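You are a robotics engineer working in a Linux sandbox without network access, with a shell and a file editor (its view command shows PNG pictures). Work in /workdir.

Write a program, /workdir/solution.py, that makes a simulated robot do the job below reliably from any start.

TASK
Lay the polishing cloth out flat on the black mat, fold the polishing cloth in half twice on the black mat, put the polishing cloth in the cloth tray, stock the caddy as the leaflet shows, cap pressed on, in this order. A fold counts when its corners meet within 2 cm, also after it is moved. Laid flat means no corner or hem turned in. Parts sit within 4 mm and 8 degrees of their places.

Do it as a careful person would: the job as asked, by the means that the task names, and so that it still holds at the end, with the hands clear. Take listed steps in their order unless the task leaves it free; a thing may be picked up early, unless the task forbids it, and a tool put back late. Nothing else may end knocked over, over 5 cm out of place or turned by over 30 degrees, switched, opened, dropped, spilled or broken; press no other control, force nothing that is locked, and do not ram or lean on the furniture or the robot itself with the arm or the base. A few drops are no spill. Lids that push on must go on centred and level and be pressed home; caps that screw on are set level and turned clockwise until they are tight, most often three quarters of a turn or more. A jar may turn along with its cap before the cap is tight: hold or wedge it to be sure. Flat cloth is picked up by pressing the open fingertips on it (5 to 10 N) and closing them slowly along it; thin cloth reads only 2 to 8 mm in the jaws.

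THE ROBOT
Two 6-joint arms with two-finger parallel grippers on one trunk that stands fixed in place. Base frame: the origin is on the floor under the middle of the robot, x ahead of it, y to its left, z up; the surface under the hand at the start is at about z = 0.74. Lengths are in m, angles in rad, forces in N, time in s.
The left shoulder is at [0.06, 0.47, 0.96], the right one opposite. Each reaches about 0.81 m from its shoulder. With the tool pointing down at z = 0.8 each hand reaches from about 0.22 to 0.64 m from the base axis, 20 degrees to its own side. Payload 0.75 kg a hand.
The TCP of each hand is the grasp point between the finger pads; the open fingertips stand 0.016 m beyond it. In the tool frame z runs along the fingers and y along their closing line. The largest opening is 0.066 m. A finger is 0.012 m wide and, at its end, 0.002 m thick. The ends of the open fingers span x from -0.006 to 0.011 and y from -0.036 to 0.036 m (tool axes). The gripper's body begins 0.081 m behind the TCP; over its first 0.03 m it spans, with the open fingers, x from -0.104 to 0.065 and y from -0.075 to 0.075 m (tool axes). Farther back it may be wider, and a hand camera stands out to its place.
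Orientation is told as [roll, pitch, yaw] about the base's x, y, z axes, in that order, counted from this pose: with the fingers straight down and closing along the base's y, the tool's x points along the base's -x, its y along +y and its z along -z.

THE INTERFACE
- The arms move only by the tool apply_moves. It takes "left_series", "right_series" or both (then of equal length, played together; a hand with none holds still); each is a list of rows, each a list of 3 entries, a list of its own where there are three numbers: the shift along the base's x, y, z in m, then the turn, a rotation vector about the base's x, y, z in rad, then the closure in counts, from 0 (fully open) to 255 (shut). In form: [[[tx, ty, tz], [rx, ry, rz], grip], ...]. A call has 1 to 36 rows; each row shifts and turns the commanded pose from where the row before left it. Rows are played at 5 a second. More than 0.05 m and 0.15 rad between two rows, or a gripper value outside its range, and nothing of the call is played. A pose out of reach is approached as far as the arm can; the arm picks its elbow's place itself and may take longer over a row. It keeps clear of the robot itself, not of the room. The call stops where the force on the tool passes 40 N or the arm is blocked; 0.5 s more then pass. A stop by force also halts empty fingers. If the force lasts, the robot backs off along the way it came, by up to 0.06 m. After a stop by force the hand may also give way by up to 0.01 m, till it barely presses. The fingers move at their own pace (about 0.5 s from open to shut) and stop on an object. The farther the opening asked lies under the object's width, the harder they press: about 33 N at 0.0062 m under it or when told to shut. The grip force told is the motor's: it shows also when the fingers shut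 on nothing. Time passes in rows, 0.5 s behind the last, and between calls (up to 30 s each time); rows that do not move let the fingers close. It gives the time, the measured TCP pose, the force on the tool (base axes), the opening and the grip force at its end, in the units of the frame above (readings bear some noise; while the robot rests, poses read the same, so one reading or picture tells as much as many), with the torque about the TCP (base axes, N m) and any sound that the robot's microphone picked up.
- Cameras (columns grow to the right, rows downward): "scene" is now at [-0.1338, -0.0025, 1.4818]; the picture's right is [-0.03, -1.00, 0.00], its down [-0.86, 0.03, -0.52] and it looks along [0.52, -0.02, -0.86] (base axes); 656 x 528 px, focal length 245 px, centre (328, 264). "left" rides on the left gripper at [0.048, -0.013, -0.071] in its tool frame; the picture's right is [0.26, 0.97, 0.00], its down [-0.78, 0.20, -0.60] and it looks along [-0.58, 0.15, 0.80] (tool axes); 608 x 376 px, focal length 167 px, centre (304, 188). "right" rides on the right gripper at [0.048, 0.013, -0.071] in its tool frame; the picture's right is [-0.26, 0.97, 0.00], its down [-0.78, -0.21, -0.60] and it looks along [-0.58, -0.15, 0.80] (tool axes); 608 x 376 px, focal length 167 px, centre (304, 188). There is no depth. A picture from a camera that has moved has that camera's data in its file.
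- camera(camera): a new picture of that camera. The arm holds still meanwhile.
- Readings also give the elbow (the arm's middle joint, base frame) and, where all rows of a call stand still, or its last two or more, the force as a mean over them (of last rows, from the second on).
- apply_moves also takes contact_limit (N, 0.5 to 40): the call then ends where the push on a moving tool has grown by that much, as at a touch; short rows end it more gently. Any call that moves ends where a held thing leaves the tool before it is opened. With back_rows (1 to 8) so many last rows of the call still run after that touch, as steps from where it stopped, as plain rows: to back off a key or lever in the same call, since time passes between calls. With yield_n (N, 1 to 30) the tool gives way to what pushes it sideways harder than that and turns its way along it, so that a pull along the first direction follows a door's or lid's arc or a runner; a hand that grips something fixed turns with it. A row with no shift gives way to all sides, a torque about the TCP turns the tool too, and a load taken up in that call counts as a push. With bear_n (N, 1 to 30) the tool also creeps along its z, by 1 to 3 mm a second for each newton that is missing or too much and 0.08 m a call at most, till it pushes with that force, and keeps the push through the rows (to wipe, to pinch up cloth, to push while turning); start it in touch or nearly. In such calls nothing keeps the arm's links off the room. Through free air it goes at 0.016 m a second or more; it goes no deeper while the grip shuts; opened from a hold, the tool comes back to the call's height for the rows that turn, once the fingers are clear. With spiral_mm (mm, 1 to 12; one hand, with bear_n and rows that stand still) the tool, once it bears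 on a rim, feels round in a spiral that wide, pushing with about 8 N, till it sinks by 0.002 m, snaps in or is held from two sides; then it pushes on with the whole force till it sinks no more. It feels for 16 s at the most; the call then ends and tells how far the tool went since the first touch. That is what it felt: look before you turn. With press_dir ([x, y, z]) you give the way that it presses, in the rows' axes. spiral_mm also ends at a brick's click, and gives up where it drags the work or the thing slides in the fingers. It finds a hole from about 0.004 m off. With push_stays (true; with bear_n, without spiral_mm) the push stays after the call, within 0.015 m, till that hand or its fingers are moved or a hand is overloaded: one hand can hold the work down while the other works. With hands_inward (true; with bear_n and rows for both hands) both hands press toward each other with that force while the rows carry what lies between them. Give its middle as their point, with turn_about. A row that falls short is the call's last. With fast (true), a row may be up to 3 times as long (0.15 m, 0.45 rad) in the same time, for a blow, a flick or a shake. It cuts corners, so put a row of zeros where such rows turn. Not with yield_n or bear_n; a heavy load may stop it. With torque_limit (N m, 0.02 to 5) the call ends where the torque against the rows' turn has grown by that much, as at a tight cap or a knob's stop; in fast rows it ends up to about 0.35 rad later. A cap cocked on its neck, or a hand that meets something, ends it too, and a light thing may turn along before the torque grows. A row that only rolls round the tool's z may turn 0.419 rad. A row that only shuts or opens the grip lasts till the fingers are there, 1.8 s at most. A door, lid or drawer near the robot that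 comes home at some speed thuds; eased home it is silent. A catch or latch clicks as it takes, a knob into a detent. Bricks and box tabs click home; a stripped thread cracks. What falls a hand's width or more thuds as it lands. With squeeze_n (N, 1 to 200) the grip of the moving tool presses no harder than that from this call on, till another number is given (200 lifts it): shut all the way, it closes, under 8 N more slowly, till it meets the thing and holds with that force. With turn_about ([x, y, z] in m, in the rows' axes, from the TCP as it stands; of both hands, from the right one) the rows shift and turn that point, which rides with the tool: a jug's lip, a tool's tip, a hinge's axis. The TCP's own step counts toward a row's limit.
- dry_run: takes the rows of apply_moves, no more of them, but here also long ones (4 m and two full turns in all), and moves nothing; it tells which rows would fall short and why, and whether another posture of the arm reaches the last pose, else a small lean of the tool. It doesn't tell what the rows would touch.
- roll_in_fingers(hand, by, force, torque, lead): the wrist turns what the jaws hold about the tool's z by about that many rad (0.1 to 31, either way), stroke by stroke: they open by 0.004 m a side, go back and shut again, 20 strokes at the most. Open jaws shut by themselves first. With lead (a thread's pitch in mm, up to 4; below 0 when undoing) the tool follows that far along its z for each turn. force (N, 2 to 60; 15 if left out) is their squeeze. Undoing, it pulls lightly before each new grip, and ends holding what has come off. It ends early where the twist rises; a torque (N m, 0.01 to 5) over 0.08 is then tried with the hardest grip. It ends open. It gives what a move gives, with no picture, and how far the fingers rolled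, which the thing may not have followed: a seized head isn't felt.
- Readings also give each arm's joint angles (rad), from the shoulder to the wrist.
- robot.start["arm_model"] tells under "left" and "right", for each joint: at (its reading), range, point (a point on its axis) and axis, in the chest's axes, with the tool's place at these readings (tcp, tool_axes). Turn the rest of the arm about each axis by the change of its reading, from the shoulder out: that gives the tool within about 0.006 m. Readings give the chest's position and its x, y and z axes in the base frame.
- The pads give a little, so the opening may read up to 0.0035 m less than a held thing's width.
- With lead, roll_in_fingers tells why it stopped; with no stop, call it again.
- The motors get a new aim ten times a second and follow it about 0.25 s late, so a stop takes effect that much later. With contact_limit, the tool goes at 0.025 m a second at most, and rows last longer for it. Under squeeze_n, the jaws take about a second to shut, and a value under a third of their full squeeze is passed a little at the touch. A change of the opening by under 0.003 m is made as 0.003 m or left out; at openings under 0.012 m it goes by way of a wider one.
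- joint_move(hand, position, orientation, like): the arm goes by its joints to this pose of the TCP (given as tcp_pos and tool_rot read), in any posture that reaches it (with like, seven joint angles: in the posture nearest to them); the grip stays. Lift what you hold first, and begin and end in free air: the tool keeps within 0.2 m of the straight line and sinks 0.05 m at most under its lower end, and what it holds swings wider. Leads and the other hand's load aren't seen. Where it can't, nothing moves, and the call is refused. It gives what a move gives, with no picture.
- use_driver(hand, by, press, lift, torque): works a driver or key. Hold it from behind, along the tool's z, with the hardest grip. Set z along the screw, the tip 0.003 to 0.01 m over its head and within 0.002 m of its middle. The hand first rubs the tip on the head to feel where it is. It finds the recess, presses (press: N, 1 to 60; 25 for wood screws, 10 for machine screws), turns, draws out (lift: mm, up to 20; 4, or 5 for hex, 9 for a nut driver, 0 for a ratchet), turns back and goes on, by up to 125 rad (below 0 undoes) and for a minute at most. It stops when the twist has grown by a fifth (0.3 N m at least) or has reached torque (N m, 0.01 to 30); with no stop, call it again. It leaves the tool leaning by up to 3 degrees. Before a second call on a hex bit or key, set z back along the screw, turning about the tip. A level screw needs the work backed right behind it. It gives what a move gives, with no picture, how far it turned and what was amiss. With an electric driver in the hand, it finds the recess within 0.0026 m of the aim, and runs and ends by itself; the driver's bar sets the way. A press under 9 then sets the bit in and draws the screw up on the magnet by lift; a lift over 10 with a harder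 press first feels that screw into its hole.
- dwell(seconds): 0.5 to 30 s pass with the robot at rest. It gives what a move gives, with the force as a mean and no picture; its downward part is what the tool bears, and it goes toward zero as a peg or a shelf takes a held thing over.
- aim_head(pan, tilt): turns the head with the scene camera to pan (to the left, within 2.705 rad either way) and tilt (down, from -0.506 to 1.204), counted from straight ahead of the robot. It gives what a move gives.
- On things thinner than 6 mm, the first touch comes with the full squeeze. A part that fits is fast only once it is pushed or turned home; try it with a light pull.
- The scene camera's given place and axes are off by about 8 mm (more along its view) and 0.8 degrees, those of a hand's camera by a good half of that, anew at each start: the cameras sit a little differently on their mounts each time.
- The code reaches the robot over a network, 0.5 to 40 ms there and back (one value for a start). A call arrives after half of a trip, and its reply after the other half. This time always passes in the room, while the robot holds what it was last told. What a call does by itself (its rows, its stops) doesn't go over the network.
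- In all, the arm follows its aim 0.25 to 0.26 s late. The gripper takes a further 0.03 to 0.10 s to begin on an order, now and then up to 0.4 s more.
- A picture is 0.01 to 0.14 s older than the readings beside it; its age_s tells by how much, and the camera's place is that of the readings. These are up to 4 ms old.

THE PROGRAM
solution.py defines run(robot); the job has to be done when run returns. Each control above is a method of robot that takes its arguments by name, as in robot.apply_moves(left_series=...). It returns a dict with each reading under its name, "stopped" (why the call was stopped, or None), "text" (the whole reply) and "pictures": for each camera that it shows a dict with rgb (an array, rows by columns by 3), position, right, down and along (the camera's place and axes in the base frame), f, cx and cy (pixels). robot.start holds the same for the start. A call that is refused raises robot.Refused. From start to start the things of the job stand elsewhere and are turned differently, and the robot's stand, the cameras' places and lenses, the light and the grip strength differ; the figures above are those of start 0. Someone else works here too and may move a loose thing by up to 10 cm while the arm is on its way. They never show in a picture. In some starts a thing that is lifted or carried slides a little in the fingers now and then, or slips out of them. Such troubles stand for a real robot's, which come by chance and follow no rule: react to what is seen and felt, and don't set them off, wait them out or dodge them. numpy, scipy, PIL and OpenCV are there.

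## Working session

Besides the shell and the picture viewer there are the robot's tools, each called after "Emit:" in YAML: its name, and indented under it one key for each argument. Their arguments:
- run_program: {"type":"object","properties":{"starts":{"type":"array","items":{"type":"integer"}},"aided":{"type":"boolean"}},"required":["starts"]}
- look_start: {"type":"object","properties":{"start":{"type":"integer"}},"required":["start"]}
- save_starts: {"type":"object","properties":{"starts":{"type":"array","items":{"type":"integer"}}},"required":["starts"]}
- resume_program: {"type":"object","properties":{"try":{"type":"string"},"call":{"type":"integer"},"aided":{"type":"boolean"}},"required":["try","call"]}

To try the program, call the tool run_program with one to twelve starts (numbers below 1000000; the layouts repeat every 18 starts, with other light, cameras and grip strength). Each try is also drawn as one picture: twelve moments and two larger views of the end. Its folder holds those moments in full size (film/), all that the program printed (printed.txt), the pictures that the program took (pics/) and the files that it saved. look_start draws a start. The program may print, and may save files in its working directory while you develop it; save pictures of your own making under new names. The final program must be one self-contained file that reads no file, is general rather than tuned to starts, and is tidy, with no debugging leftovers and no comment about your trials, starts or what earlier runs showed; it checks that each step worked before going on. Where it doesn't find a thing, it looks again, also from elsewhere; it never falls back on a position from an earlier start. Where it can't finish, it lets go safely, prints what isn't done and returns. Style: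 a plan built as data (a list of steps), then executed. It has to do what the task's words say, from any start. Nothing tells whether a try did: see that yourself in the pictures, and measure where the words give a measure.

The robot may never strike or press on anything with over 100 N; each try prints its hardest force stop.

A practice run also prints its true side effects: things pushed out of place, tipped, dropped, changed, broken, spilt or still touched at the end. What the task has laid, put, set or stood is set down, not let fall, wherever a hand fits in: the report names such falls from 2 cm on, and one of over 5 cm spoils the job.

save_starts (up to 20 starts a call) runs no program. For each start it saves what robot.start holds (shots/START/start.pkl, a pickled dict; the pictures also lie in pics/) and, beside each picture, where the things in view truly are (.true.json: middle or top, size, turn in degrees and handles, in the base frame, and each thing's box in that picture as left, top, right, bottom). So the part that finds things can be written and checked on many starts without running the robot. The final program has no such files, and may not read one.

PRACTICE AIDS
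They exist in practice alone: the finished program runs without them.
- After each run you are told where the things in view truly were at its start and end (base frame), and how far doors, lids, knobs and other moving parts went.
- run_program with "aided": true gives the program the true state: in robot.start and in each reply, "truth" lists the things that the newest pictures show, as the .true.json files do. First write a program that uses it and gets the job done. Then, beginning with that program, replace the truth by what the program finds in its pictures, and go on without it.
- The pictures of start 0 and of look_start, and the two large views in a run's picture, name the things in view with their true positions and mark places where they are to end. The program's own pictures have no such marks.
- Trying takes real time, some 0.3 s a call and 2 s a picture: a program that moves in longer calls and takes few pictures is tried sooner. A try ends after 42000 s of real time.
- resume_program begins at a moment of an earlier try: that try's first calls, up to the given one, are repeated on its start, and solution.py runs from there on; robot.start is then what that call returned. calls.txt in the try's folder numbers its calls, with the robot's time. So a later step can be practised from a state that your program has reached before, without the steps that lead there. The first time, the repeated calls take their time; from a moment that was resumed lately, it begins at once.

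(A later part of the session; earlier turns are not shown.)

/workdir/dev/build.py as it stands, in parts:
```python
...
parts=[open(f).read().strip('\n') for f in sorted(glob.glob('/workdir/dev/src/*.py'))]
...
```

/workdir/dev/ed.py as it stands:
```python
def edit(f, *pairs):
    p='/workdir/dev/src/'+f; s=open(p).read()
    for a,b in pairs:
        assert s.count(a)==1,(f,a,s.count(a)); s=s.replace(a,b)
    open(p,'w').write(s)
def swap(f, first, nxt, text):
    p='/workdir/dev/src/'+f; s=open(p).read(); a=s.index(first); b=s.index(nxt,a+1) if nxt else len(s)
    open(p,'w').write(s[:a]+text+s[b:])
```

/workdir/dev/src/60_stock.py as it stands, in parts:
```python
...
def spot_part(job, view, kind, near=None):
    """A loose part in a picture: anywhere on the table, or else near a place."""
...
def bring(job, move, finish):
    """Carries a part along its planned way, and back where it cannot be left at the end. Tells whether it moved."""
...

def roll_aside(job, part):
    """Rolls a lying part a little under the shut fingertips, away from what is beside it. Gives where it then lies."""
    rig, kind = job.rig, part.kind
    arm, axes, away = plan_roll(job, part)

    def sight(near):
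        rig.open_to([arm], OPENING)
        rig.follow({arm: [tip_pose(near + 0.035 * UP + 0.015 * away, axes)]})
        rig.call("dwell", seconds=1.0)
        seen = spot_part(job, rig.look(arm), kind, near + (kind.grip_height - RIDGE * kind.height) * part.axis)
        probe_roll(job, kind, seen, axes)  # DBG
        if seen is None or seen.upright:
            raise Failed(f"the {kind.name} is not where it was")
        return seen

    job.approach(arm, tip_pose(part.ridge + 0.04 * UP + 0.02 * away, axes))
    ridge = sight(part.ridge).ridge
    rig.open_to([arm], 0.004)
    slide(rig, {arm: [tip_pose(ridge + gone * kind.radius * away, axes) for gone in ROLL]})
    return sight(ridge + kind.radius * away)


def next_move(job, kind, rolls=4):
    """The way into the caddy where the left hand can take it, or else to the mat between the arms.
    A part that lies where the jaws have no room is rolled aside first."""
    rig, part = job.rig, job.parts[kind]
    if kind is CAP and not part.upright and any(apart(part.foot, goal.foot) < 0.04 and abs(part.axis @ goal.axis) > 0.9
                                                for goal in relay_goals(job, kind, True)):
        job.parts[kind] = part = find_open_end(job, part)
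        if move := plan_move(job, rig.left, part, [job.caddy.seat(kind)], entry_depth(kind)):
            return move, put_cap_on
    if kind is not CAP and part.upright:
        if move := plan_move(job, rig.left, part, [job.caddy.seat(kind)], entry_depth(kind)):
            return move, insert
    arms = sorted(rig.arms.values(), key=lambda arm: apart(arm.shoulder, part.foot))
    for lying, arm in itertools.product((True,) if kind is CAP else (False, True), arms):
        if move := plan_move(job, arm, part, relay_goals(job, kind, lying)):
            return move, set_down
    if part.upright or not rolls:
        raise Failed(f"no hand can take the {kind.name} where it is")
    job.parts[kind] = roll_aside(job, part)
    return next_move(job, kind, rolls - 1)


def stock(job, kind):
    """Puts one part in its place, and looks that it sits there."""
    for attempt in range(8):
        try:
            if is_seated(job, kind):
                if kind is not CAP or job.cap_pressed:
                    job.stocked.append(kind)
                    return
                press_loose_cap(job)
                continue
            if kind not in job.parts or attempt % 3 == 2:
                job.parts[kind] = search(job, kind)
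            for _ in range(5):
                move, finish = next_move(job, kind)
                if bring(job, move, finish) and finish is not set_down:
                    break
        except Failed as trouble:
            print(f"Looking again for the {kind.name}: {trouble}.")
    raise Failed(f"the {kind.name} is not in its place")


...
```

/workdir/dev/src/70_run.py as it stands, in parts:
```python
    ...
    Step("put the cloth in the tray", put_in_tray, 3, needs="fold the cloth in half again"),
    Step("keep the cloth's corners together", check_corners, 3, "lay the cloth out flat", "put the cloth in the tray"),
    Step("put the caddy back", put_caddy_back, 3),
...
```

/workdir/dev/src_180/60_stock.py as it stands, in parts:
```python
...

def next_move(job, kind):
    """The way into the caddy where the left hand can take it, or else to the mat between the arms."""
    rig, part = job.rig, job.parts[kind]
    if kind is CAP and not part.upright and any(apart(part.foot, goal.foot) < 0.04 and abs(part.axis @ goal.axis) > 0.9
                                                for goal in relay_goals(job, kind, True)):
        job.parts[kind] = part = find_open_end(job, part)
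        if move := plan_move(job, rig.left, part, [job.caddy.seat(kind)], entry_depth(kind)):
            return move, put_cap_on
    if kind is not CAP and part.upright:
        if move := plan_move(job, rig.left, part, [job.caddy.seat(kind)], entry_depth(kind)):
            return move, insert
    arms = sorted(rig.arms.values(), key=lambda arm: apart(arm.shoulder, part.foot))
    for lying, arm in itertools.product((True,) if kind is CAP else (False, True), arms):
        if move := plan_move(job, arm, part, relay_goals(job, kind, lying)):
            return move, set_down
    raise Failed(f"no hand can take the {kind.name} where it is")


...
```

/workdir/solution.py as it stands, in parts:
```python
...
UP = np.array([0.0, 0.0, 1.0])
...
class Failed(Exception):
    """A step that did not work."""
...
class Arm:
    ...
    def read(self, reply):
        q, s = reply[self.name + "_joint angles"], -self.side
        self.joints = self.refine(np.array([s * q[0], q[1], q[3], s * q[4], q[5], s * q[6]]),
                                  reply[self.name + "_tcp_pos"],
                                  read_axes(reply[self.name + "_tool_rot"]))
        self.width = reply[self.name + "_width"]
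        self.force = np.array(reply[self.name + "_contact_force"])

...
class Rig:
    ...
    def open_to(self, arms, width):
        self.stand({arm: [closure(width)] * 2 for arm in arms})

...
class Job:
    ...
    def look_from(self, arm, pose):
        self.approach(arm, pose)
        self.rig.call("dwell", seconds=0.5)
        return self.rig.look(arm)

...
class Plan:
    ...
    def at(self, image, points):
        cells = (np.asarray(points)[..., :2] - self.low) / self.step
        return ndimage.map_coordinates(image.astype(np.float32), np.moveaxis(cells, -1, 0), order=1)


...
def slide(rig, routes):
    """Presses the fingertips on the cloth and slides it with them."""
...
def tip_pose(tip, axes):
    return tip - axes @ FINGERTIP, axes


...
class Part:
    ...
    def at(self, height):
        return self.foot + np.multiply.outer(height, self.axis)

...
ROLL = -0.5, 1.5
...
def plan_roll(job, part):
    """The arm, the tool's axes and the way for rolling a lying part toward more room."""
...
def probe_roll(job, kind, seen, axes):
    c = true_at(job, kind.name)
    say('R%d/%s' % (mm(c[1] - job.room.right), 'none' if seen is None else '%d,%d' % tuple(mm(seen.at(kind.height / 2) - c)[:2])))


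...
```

Emit:
run_program:
  starts: [754,765,769,771,772,753]
  aided: true

```text
start 754: the program ran to its end; ended at 46 s after 42 calls; force stops 0; side effects: none; picture: runs/185_start754/film.png
truly, at the start (base frame, m): polishing cloth middle [0.349, 0.298, 0.741], its own corners [[0.213, 0.473, 0.741], [0.188, 0.173, 0.714], [0.477, 0.131, 0.744], [0.514, 0.428, 0.741]], 100% lying open; black mat top [0.455, -0.05, 0.742], turned -90.0 degrees; cloth tray top [0.378, -0.414, 0.744], turned -90.0 degrees; cleaning caddy middle [0.566, 0.367, 0.756], turned -122.0 degrees; dropper bottle middle [0.564, -0.343, 0.78], turned -120.0 degrees; dust blower middle [0.555, -0.435, 0.797], turned -102.0 degrees; swab tube middle [0.662, -0.397, 0.78], turned -64.0 degrees; dropper cap middle [0.672, -0.5, 0.75], turned 95.0 degrees; cloth tray middle [0.378, -0.414, 0.752], turned -90.0 degrees
truly, at the end (base frame, m): polishing cloth middle [0.349, 0.298, 0.741], its own corners [[0.213, 0.473, 0.741], [0.188, 0.173, 0.714], [0.477, 0.131, 0.744], [0.514, 0.428, 0.741]], 100% lying open; black mat top [0.455, -0.05, 0.742], turned -90.0 degrees; cloth tray top [0.378, -0.414, 0.744], turned -90.0 degrees; cleaning caddy middle [0.566, 0.367, 0.756], turned -122.0 degrees; dropper bottle middle [0.564, -0.343, 0.78], turned -120.0 degrees; dust blower middle [0.555, -0.435, 0.797], turned -102.0 degrees; swab tube middle [0.662, -0.397, 0.78], turned -64.0 degrees; dropper cap middle [0.672, -0.5, 0.75], turned 95.0 degrees; cloth tray middle [0.378, -0.414, 0.752], turned -90.0 degrees; leaflet middle [0.816, 0.104, 0.873], turned -83.0 degrees
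V3 dropper cap
ERR KeyError(Kind(name='dropper cap', profile=((0.0, 0.01, <function is_red at 0x7f89c96767a0>), (0.024, 0.0095, <function is_red at 0x7f89c96767a0>)), mark=slice(0, 2, None), grip_height=0.012, squeeze=200.0)) ['main:2840']

start 765: the program ran to its end; ended at 162 s after 104 calls; force stops 0; side effects: none; picture: runs/185_start765/film.png
truly, at the start (base frame, m): polishing cloth middle [0.35, 0.335, 0.74], its own corners [[0.223, 0.517, 0.741], [0.19, 0.22, 0.706], [0.468, 0.161, 0.743], [0.521, 0.458, 0.741]], 100% lying open; black mat top [0.455, -0.05, 0.742], turned -90.0 degrees; cloth tray top [0.394, -0.402, 0.744], turned -95.0 degrees; cleaning caddy middle [0.578, 0.24, 0.756], turned -138.0 degrees; dropper bottle middle [0.579, -0.333, 0.78], turned -178.0 degrees; dust blower middle [0.579, -0.467, 0.797], turned 62.0 degrees; swab tube middle [0.652, -0.556, 0.78], turned -134.0 degrees; dropper cap middle [0.582, -0.547, 0.75], turned -125.0 degrees; cloth tray middle [0.394, -0.402, 0.752], turned -95.0 degrees
truly, at the end (base frame, m): polishing cloth middle [0.35, 0.335, 0.74], its own corners [[0.223, 0.517, 0.741], [0.19, 0.22, 0.706], [0.468, 0.161, 0.743], [0.521, 0.458, 0.741]], 100% lying open; cloth tray top [0.394, -0.402, 0.744], turned -95.0 degrees; cleaning caddy middle [0.578, 0.24, 0.756], turned -138.0 degrees; dropper bottle middle [0.374, 0.005, 0.782], turned -112.0 degrees; swab tube middle [0.652, -0.556, 0.78], turned -134.0 degrees; cloth tray middle [0.394, -0.402, 0.752], turned -95.0 degrees; leaflet middle [0.813, 0.086, 0.873], turned -88.0 degrees
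V4 dropper bottle | at 320 1 13 @66 | R13/2,-4 | R58/none | le is not where it was | FREED@104

start 769: the program ran to its end; ended at 160 s after 105 calls; force stops 0; side effects: none; picture: runs/185_start769/film.png
truly, at the start (base frame, m): polishing cloth middle [0.355, 0.367, 0.74], its own corners [[0.24, 0.557, 0.741], [0.191, 0.264, 0.702], [0.462, 0.185, 0.742], [0.533, 0.479, 0.741]], 100% lying open; black mat top [0.455, -0.05, 0.742], turned -90.0 degrees; cloth tray top [0.408, -0.308, 0.745], turned 87.0 degrees; cleaning caddy middle [0.537, 0.284, 0.756], turned -101.0 degrees; dropper bottle middle [0.512, -0.464, 0.78], turned 158.0 degrees; dust blower middle [0.656, -0.552, 0.797], turned 6.0 degrees; swab tube middle [0.441, -0.505, 0.78], turned -87.0 degrees; dropper cap middle [0.684, -0.435, 0.75], turned 91.0 degrees; cloth tray middle [0.408, -0.308, 0.753], turned 87.0 degrees
truly, at the end (base frame, m): polishing cloth middle [0.355, 0.367, 0.74], its own corners [[0.24, 0.557, 0.741], [0.191, 0.264, 0.702], [0.462, 0.185, 0.742], [0.533, 0.479, 0.741]], 100% lying open; black mat top [0.455, -0.05, 0.742], turned -90.0 degrees; cloth tray top [0.408, -0.308, 0.745], turned 87.0 degrees; cleaning caddy middle [0.537, 0.284, 0.756], turned -101.0 degrees; dropper bottle middle [0.388, 0.002, 0.758], turned 152.0 degrees; dust blower middle [0.656, -0.552, 0.797], turned 6.0 degrees; dropper cap middle [0.684, -0.435, 0.75], turned 91.0 degrees; cloth tray middle [0.408, -0.308, 0.753], turned 87.0 degrees; leaflet middle [0.814, 0.087, 0.873], turned -91.0 degrees
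V0 dropper bottle | at 530 2 22 @65 | r bottle where it lies | r bottle where it lies | R22/3,-5 | R54/2,-4 | FREED@105

start 771: the program ran to its end; ended at 193 s after 119 calls; force stops 0; side effects: none; picture: runs/185_start771/film.png
truly, at the start (base frame, m): polishing cloth middle [0.346, 0.282, 0.74], its own corners [[0.213, 0.46, 0.741], [0.192, 0.161, 0.704], [0.47, 0.111, 0.744], [0.513, 0.411, 0.741]], 100% lying open; black mat top [0.455, -0.05, 0.742], turned -90.0 degrees; cloth tray top [0.393, -0.436, 0.744], turned -88.0 degrees; cleaning caddy middle [0.597, 0.25, 0.756], turned 102.0 degrees; dropper bottle middle [0.652, -0.333, 0.78], turned -154.0 degrees; dust blower middle [0.711, -0.5, 0.797], turned -66.0 degrees; swab tube middle [0.629, -0.405, 0.78], turned 26.0 degrees; dropper cap middle [0.553, -0.335, 0.75], turned 77.0 degrees; cloth tray middle [0.393, -0.436, 0.752], turned -88.0 degrees
truly, at the end (base frame, m): polishing cloth middle [0.346, 0.282, 0.74], its own corners [[0.213, 0.46, 0.741], [0.192, 0.161, 0.704], [0.47, 0.111, 0.744], [0.513, 0.411, 0.741]], 100% lying open; black mat top [0.455, -0.05, 0.742], turned -90.0 degrees; cloth tray top [0.393, -0.436, 0.744], turned -88.0 degrees; cleaning caddy middle [0.597, 0.25, 0.756], turned 102.0 degrees; dropper bottle middle [0.652, -0.333, 0.78], turned -154.0 degrees; dust blower middle [0.421, 0.029, 0.765], turned -81.0 degrees; swab tube middle [0.629, -0.405, 0.78], turned 26.0 degrees
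V2 dust blower | at 540 2 22 @66 | R22/1,-3 | R65/none | er is not where it was |  is not in the fingers | FREED@119

start 772: the program ran to its end; ended at 154 s after 103 calls; force stops 0; side effects: none; picture: runs/185_start772/film.png
truly, at the start (base frame, m): polishing cloth middle [0.349, 0.298, 0.741], its own corners [[0.213, 0.473, 0.741], [0.188, 0.173, 0.714], [0.477, 0.131, 0.744], [0.514, 0.428, 0.741]], 100% lying open; black mat top [0.455, -0.05, 0.742], turned -90.0 degrees; cloth tray top [0.378, -0.414, 0.744], turned -90.0 degrees; cleaning caddy middle [0.566, 0.367, 0.756], turned -122.0 degrees; dropper bottle middle [0.564, -0.343, 0.78], turned -120.0 degrees; dust blower middle [0.555, -0.435, 0.797], turned -102.0 degrees; swab tube middle [0.662, -0.397, 0.78], turned -64.0 degrees; dropper cap middle [0.672, -0.5, 0.75], turned 95.0 degrees; cloth tray middle [0.378, -0.414, 0.752], turned -90.0 degrees
truly, at the end (base frame, m): polishing cloth middle [0.349, 0.298, 0.741], its own corners [[0.213, 0.473, 0.741], [0.188, 0.173, 0.714], [0.477, 0.131, 0.744], [0.514, 0.428, 0.741]], 100% lying open; black mat top [0.455, -0.05, 0.742], turned -90.0 degrees; cloth tray top [0.378, -0.414, 0.744], turned -90.0 degrees; cleaning caddy middle [0.566, 0.367, 0.756], turned -122.0 degrees; dropper bottle middle [0.564, -0.343, 0.78], turned -120.0 degrees; dust blower middle [0.555, -0.435, 0.797], turned -102.0 degrees; swab tube middle [0.635, -0.523, 0.751], turned -94.0 degrees; cloth tray middle [0.378, -0.414, 0.752], turned -90.0 degrees
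V1 swab tube | at 640 -2 5 @66 | wab tube where it lies | wab tube where it lies | R5/none | be is not where it was | wab tube where it lies | wab tube where it lies | R5/0,-1 |  the right arm's reach

start 753: the program ran to its end; ended at 186 s after 116 calls; force stops 0; side effects: none; picture: runs/185_start753/film.png
truly, at the start (base frame, m): polishing cloth middle [0.346, 0.282, 0.74], its own corners [[0.213, 0.46, 0.741], [0.192, 0.161, 0.704], [0.47, 0.111, 0.744], [0.513, 0.411, 0.741]], 100% lying open; black mat top [0.455, -0.05, 0.742], turned -90.0 degrees; cloth tray top [0.393, -0.436, 0.744], turned -88.0 degrees; cleaning caddy middle [0.597, 0.25, 0.756], turned 102.0 degrees; dropper bottle middle [0.652, -0.333, 0.78], turned -154.0 degrees; dust blower middle [0.711, -0.5, 0.797], turned -66.0 degrees; swab tube middle [0.629, -0.405, 0.78], turned 26.0 degrees; dropper cap middle [0.553, -0.335, 0.75], turned 77.0 degrees; cloth tray middle [0.393, -0.436, 0.752], turned -88.0 degrees
truly, at the end (base frame, m): polishing cloth middle [0.346, 0.282, 0.74], its own corners [[0.213, 0.46, 0.741], [0.192, 0.161, 0.704], [0.47, 0.111, 0.744], [0.513, 0.411, 0.741]], 100% lying open; black mat top [0.455, -0.05, 0.742], turned -90.0 degrees; cloth tray top [0.385, -0.426, 0.744], turned -88.0 degrees; cleaning caddy middle [0.597, 0.25, 0.756], turned 102.0 degrees; dropper bottle middle [0.652, -0.333, 0.78], turned -154.0 degrees; dust blower middle [0.711, -0.5, 0.797], turned -66.0 degrees; swab tube middle [0.357, 0.003, 0.782], turned 135.0 degrees; dropper cap middle [0.553, -0.335, 0.75], turned 77.0 degrees; cloth tray middle [0.385, -0.426, 0.752], turned -88.0 degrees
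V5 swab tube | at 550 2 25 @66 | R25/-9,-8 | R63/none | be is not where it was | be is not where it was | FREED@116
```

```bash
cd /workdir/dev
cat > /tmp/e.py <<'E'
from ed import *
s=open('src/60_stock.py').read()
a=s.index('def roll_aside'); b=s.index('def next_move')
s=s[:a]+'''def roll_aside(job, part):
    """Rolls a lying part under the shut fingertips, away from what leaves the jaws no room."""
    kind = part.kind
    if part.upright:
        raise Failed(f"no hand can take the {kind.name} where it stands")
    arm, axes, away = plan_roll(job, part)
    arm.grip = 0
    view = job.look_from(arm, tip_pose(part.ridge + 0.035 * UP + 0.015 * away, axes))
    seen = spot_part(job, view, kind, part.at(kind.grip_height))
    probe_roll(job, kind, seen, axes)  # DBG
    if seen is None or seen.upright:
        raise Failed(f"the {kind.name} is not where it was")
    job.rig.open_to([arm], 0.004)
    slide(job.rig, {arm: [tip_pose(seen.ridge + gone * kind.radius * away, axes) for gone in ROLL]})


'''+s[b:]
open('src/60_stock.py','w').write(s)
edit('60_stock.py',
('''def next_move(job, kind, rolls=4):
    """The way into the caddy where the left hand can take it, or else to the mat between the arms.
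    A part that lies where the jaws have no room is rolled aside first."""''',
'''def next_move(job, kind):
    """The way into the caddy where the left hand can take it, or else to the mat between the arms,
    and how it ends; None for both where no hand can take the part."""'''),
('''    if part.upright or not rolls:
        raise Failed(f"no hand can take the {kind.name} where it is")
    job.parts[kind] = roll_aside(job, part)
    return next_move(job, kind, rolls - 1)
''','''    return None, None
'''),
('''                move, finish = next_move(job, kind)
                if bring(job, move, finish) and finish is not set_down:
''','''                move, finish = next_move(job, kind)
                if move is None:
                    roll_aside(job, job.parts[kind])
                if move is None or bring(job, move, finish) and finish is not set_down:
'''),
('for attempt in range(8):','for attempt in range(11):'))
edit('70_run.py',("keep the cloth's corners together","keep the folds true in the tray"))
E
PYTHONPATH=. python3 /tmp/e.py; cd .. && python3 dev/build.py final && python3 dev/lint.py; diff dev/solution_180.py solution.py | head -330; awk 'length>120' solution.py; wc -l solution.py
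```

```text
lines 2633 long: []
blank runs [] trailing []
unused locals set_down {'held'}
unused locals put_cap_on {'held'}
889a890,908
> def layer_corners(view, corner, along):
>     """The layers' corners near a corner of the folded cloth: where the shadows of two hems meet,
>     and where the outline juts out."""
>     steps = np.arange(-0.06, 0.03, 0.0005)
>     places = corner + steps[:, None, None] * along + steps[:, None] * np.cross(UP, along)
>     colours = colours_at(view.rgb, view.pixels(places))
>     light, hems = np.log(np.maximum(colours @ [1.0, 1.0, -1.5], 10.0)), []
>     for image in (light, light.T):
>         fall = np.subtract(*(ndimage.gaussian_filter(image, (blur, 2), order=(1, 0)) for blur in (4.0, 1.5)))
>         rays = [[ndimage.shift(fall, (slope * k, k), order=1) for k in range(3, 36, 2)]
>                 for slope in np.linspace(-0.45, 0.45, 13)]
>         hems.append(np.percentile(rays, 20, axis=1).max(0))
>     cloth = ndimage.median_filter(is_yellow(colours), 3)
>     meeting = (np.minimum(hems[0], hems[1].T) > 0.0045) & ndimage.binary_dilation(cloth, iterations=3)
>     jutting = cloth & (ndimage.gaussian_filter(cloth.astype(float), 5) < 0.42)
>     near = np.linalg.norm(places - corner, axis=-1) < 0.037
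>     return [places[blob].mean(0) for blob in blobs(meeting & near, 2) + blobs(jutting & near, 1)]
> 
> 
1021a1041,1048
> def draw(rig, hold, opening, goal, height):
>     """Pinches the cloth and takes the pinch to the goal, so low that the rest trails behind."""
>     pinch(rig, [hold], opening)
>     carry(rig, {hold.arm: [(at_height(hold.point + share * (goal - hold.point), MAT_TOP + above), tool_axes(hold.yaw))
>                            for share, above in ((0.15, height), (0.7, height), (1.0, 0.01))]}, 0.02)
>     spread(rig, {hold.arm: 0 * UP})
> 
> 
1037,1041c1064,1075
<     pinch(rig, [hold], 0.045)
<     axes = tool_axes(hold.yaw)
<     carry(rig, {hold.arm: [(at_height(point + share * length * way, MAT_TOP + height), axes)
<                            for share, height in ((0.15, 0.03), (0.7, 0.03), (1.0, 0.01))]}, 0.02)
<     spread(rig, {hold.arm: 0 * UP})
---
>     draw(rig, hold, 0.045, point + length * way, 0.03)
> 
> 
> def draw_from_tray(job, cloth):
>     """Draws the quartered cloth to the mat by its upper half. That undoes the last fold,
>     and leaves the hems on the near side."""
>     loose = heading(job.fold_heading)
>     point = at_height(cloth.rim(cloth.centre, loose) - 0.035 * loose, TRAY_FLOOR + 0.006)
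>     holds = holds_at(job.rig.right, point, np.cross(UP, loose), 0.2)
>     if not holds:
>         raise Failed("the folded cloth is out of reach")
>     draw(job.rig, holds[0], 0.036, job.room.mat + [-0.07, 0.11, 0.0], 0.055)
1162,1164c1196,1198
< def shake_out(job, cloth, goal):
<     """Hangs the cloth from the sounder of its near and far hems, and lays it down behind that.
<     A halved cloth is taken by its hems, which are turned to the far side first."""
---
> def shake_out(job, cloth, goal, hems_near, other_edge):
>     """Hangs the cloth from the sounder of its near and far edges, or from the other, and lays it down behind it.
>     That edge of a halved cloth is the one with its hems, which are turned to the far side if they lie aside."""
1169c1203
<     way = -1 if near_is_sounder and cloth.area > HALVED_AREA else 1
---
>     way = -1 if (near_is_sounder if cloth.area > HALVED_AREA else hems_near) != other_edge else 1
1186c1220
<     stretches, patience = 2, 5
---
>     stretches, patience, hems_near, other_edge = 2, 5, False, itertools.cycle((False, False, True))
1197c1231,1234
<             if not patience:
---
>             if job.tray and apart(cloth.centre, job.tray[0]) < TRAY_SIDE / 2:
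>                 hems_near, patience = True, 0
>                 draw_from_tray(job, cloth)
>             elif patience <= 0:
1199c1236
<                 shake_out(job, cloth, goal)
---
>                 shake_out(job, cloth, goal, hems_near, next(other_edge))
1229a1267,1269
> FOLDED_TOP = MAT_TOP + 0.008
> # Corners that are seen farther apart than this do not meet, whatever the picture's error.
> CORNERS_MEET = 0.0225
1522a1563,1571
> def corner_stroke(arm, start, along, axes):
>     """The fingertips' poses over the corner, swung round where the shoulder would meet its end."""
>     points = [start + a * along + b * np.cross(UP, along) for a, b in CORNER_STROKE]
>     for swung in (rot_z(yaw) @ axes @ rot_z(0.3) for yaw in np.arange(0.0, 0.5, 0.05)):
>         if all(arm.inverse(*tip_pose(point - 0.012 * UP, swung), arm.joints) is not None for point in points):
>             return [tip_pose(point, swung) for point in points]
>     return None
> 
> 
1537,1540c1586,1589
<     corner = [tip_pose(start + a * along + b * out, axes @ rot_z(0.3)) for a, b in CORNER_STROKE]
<     left.grip = closure(0.004)
<     rig.follow({left: [(corner[0][0] + 0.04 * UP, corner[0][1])]})
<     slide(rig, {left: corner})
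---
>     if corner := corner_stroke(left, start, along, axes):
>         left.grip = closure(0.004)
>         rig.follow({left: [(corner[0][0] + 0.04 * UP, corner[0][1])]})
>         slide(rig, {left: corner})
1565a1615
>     job.fold_heading = bearing(along)
1568d1617
<     job.fold_heading = bearing(along)
1615,1616c1664,1665
<     cloth = folded_cloth(job, 2)
<     tray, yaw = job.find_tray(rig.look())
---
>     view = job.overview()
>     cloth, (tray, yaw) = Cloth(view, job.room, FOLDED_TOP), job.find_tray(view)
1628,1629c1677,1678
<     cloth = folded_cloth(job, 2)
<     tray, yaw = job.find_tray(rig.look())
---
>     view = job.overview()
>     cloth, (tray, yaw) = Cloth(view, job.room, FOLDED_TOP), job.find_tray(view)
1633a1683,1693
> def check_corners(job):
>     """Looks from close above whether the cloth's four corners still meet in the tray."""
>     arm, cloth, along = job.rig.right, folded_cloth(job, 2), heading(job.fold_heading)
>     corner = max(cloth.corners, key=lambda corner: corner @ (along + np.cross(UP, along)))
>     arm.grip = 0
>     view = job.look_from(arm, arm.within_reach(corner + 0.029 * UP, tool_axes(job.fold_heading - 0.75 * np.pi, 0.15)))
>     corners = layer_corners(view, corner, along)
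>     if any(apart(*pair) > CORNERS_MEET for pair in itertools.combinations(corners, 2)):
>         raise Failed("the cloth's corners do not meet")
> 
> 
1695a1756,1757
> # Each part is at its widest at this share of its height.
> RIDGE = 0.35
1724a1787,1791
>     @property
>     def ridge(self):
>         """The highest point of a lying part's body."""
>         return self.at(RIDGE * self.kind.height) + self.kind.radius * UP
> 
1925a1993
> PALM = slice(2 * len(FINGER_BALLS), None)
1926a1995,1996
> # Where the fingertips begin and end a stroke that rolls a part, in its radii from its ridge.
> ROLL = -0.5, 1.5
1964c2034
<     and with a cost where the jaws have to turn it or hold it by its ends."""
---
>     and with a cost where the jaws have to turn it, are rolled round it or hold it by its ends."""
1966c2036
<         ways = [(yaw, 9, 0.0) for yaw in np.linspace(0, 2 * np.pi, 24, endpoint=False)]
---
>         ways = [(yaw, 9, 0.0, 0.0) for yaw in np.linspace(0, 2 * np.pi, 24, endpoint=False)]
1968,1972c2038,2044
<         ways = [(bearing(part.axis) + pitch * LEAN_STEP + skew, pitch, 10 * abs(skew))
<                 for pitch in (0, 18) for skew in (-0.5, -0.25, 0.0, 0.25, 0.5)]
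<         ways += [(bearing(part.axis) + side * np.pi / 2, None, 1.0) for side in (-1, 1) if part.kind is CAP]
<     for (yaw, pitch, cost), lean in itertools.product(ways, range(-6, 7)):
<         yield "ends" if pitch is None else (lean - pitch) % 36, tool_axes(yaw, lean * LEAN_STEP), cost
---
>         most = (part.kind.radius - 0.008) / (opening_for(part.kind) / 2)
>         ways = [(bearing(part.axis) + pitch * LEAN_STEP + skew, pitch, roll, 10 * abs(skew) + 6 * bool(roll))
>                 for pitch in (0, 18) for skew in (-0.5, -0.25, 0.0, 0.25, 0.5) for roll in (0.0, -most, most)]
>         ways += [(bearing(part.axis) + side * np.pi / 2, None, 0.0, 1.0) for side in (-1, 1) if part.kind is CAP]
>     for (yaw, pitch, roll, cost), lean in itertools.product(ways, range(-6, 7)):
>         key = "ends" if pitch is None else (lean - pitch) % 36
>         yield key, turn(roll * part.axis) @ tool_axes(yaw, lean * LEAN_STEP), cost
1984,1986c2056,2057
<             palm = slice(2 * len(FINGER_BALLS), None)
<             if gap > 0 and (part.gaps(middles[palm]) > radii[palm]).all():
<                 room = clutter.gap((middles[palm], radii[palm]))
---
>             if gap > 0 and (part.gaps(middles[PALM]) > radii[PALM]).all():
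>                 room = clutter.gap((middles[PALM], radii[PALM]))
2041a2113,2130
> def plan_roll(job, part):
>     """The arm, the tool's axes and the way for rolling a lying part toward more room."""
>     clutter, across, options = Clutter(job, part.kind), np.cross(UP, part.axis), []
>     away = max((across, -across), key=lambda way: sum(
>         clutter.gap((np.array([part.ridge + far * way]), np.zeros(1))) for far in (0.03, 0.06, 0.09)))
>     skews = 0.0, -0.4, 0.4, np.pi
>     for arm, skew, lean in itertools.product(job.rig.arms.values(), skews, np.arange(0.0, 1.1, 0.1)):
>         pose = tip_pose(part.ridge, tool_axes(bearing(-away) + skew, lean * np.sign(np.cos(skew))))
>         cost = arm.strain(pose) + arm.strain(raised(pose, CLEAR_HEIGHT)) + lean + abs(skew)
>         if np.isfinite(cost):
>             middles, radii = arm.balls(arm.inverse(*pose), 0.0)
>             if all(clutter.gap((middles[PALM] + gone * part.kind.radius * away, radii[PALM])) > 0 for gone in ROLL):
>                 options.append((cost, arm, pose[1], away))
>     if not options:
>         raise Failed(f"no hand can reach the {part.kind.name} where it lies")
>     return min(options, key=first_item)[1:]
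> 
> 
2306a2396,2410
> def roll_aside(job, part):
>     """Rolls a lying part under the shut fingertips, away from what leaves the jaws no room."""
>     kind = part.kind
>     if part.upright:
>         raise Failed(f"no hand can take the {kind.name} where it stands")
>     arm, axes, away = plan_roll(job, part)
>     arm.grip = 0
>     view = job.look_from(arm, tip_pose(part.ridge + 0.035 * UP + 0.015 * away, axes))
>     seen = spot_part(job, view, kind, part.at(kind.grip_height))
>     if seen is None or seen.upright:
>         raise Failed(f"the {kind.name} is not where it was")
>     job.rig.open_to([arm], 0.004)
>     slide(job.rig, {arm: [tip_pose(seen.ridge + gone * kind.radius * away, axes) for gone in ROLL]})
> 
> 
2308c2412,2413
<     """The way into the caddy where the left hand can take it, or else to the mat between the arms."""
---
>     """The way into the caddy where the left hand can take it, or else to the mat between the arms,
>     and how it ends; None for both where no hand can take the part."""
2322c2427
<     raise Failed(f"no hand can take the {kind.name} where it is")
---
>     return None, None
2327c2432
<     for attempt in range(8):
---
>     for attempt in range(11):
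2339c2444,2446
<                 if bring(job, move, finish) and finish is not set_down:
---
>                 if move is None:
>                     roll_aside(job, job.parts[kind])
>                 if move is None or bring(job, move, finish) and finish is not set_down:
2476c2583
<     Step("lay the cloth out flat", lay_flat),
---
>     Step("lay the cloth out flat", lay_flat, 3),
2481a2589
>     Step("keep the folds true in the tray", check_corners, 3, "lay the cloth out flat", "put the cloth in the tray"),
2633 solution.py
```

```bash
cd /workdir && cp solution.py dev/solution_186.py && cp -r dev/src dev/src_186 2>/dev/null; wc -l solution.py; python3 dev/lint.py; grep -n "truth\|open(" solution.py | head
```

```text
2633 solution.py
lines 2633 long: []
blank runs [] trailing []
unused locals set_down {'held'}
unused locals put_cap_on {'held'}
```

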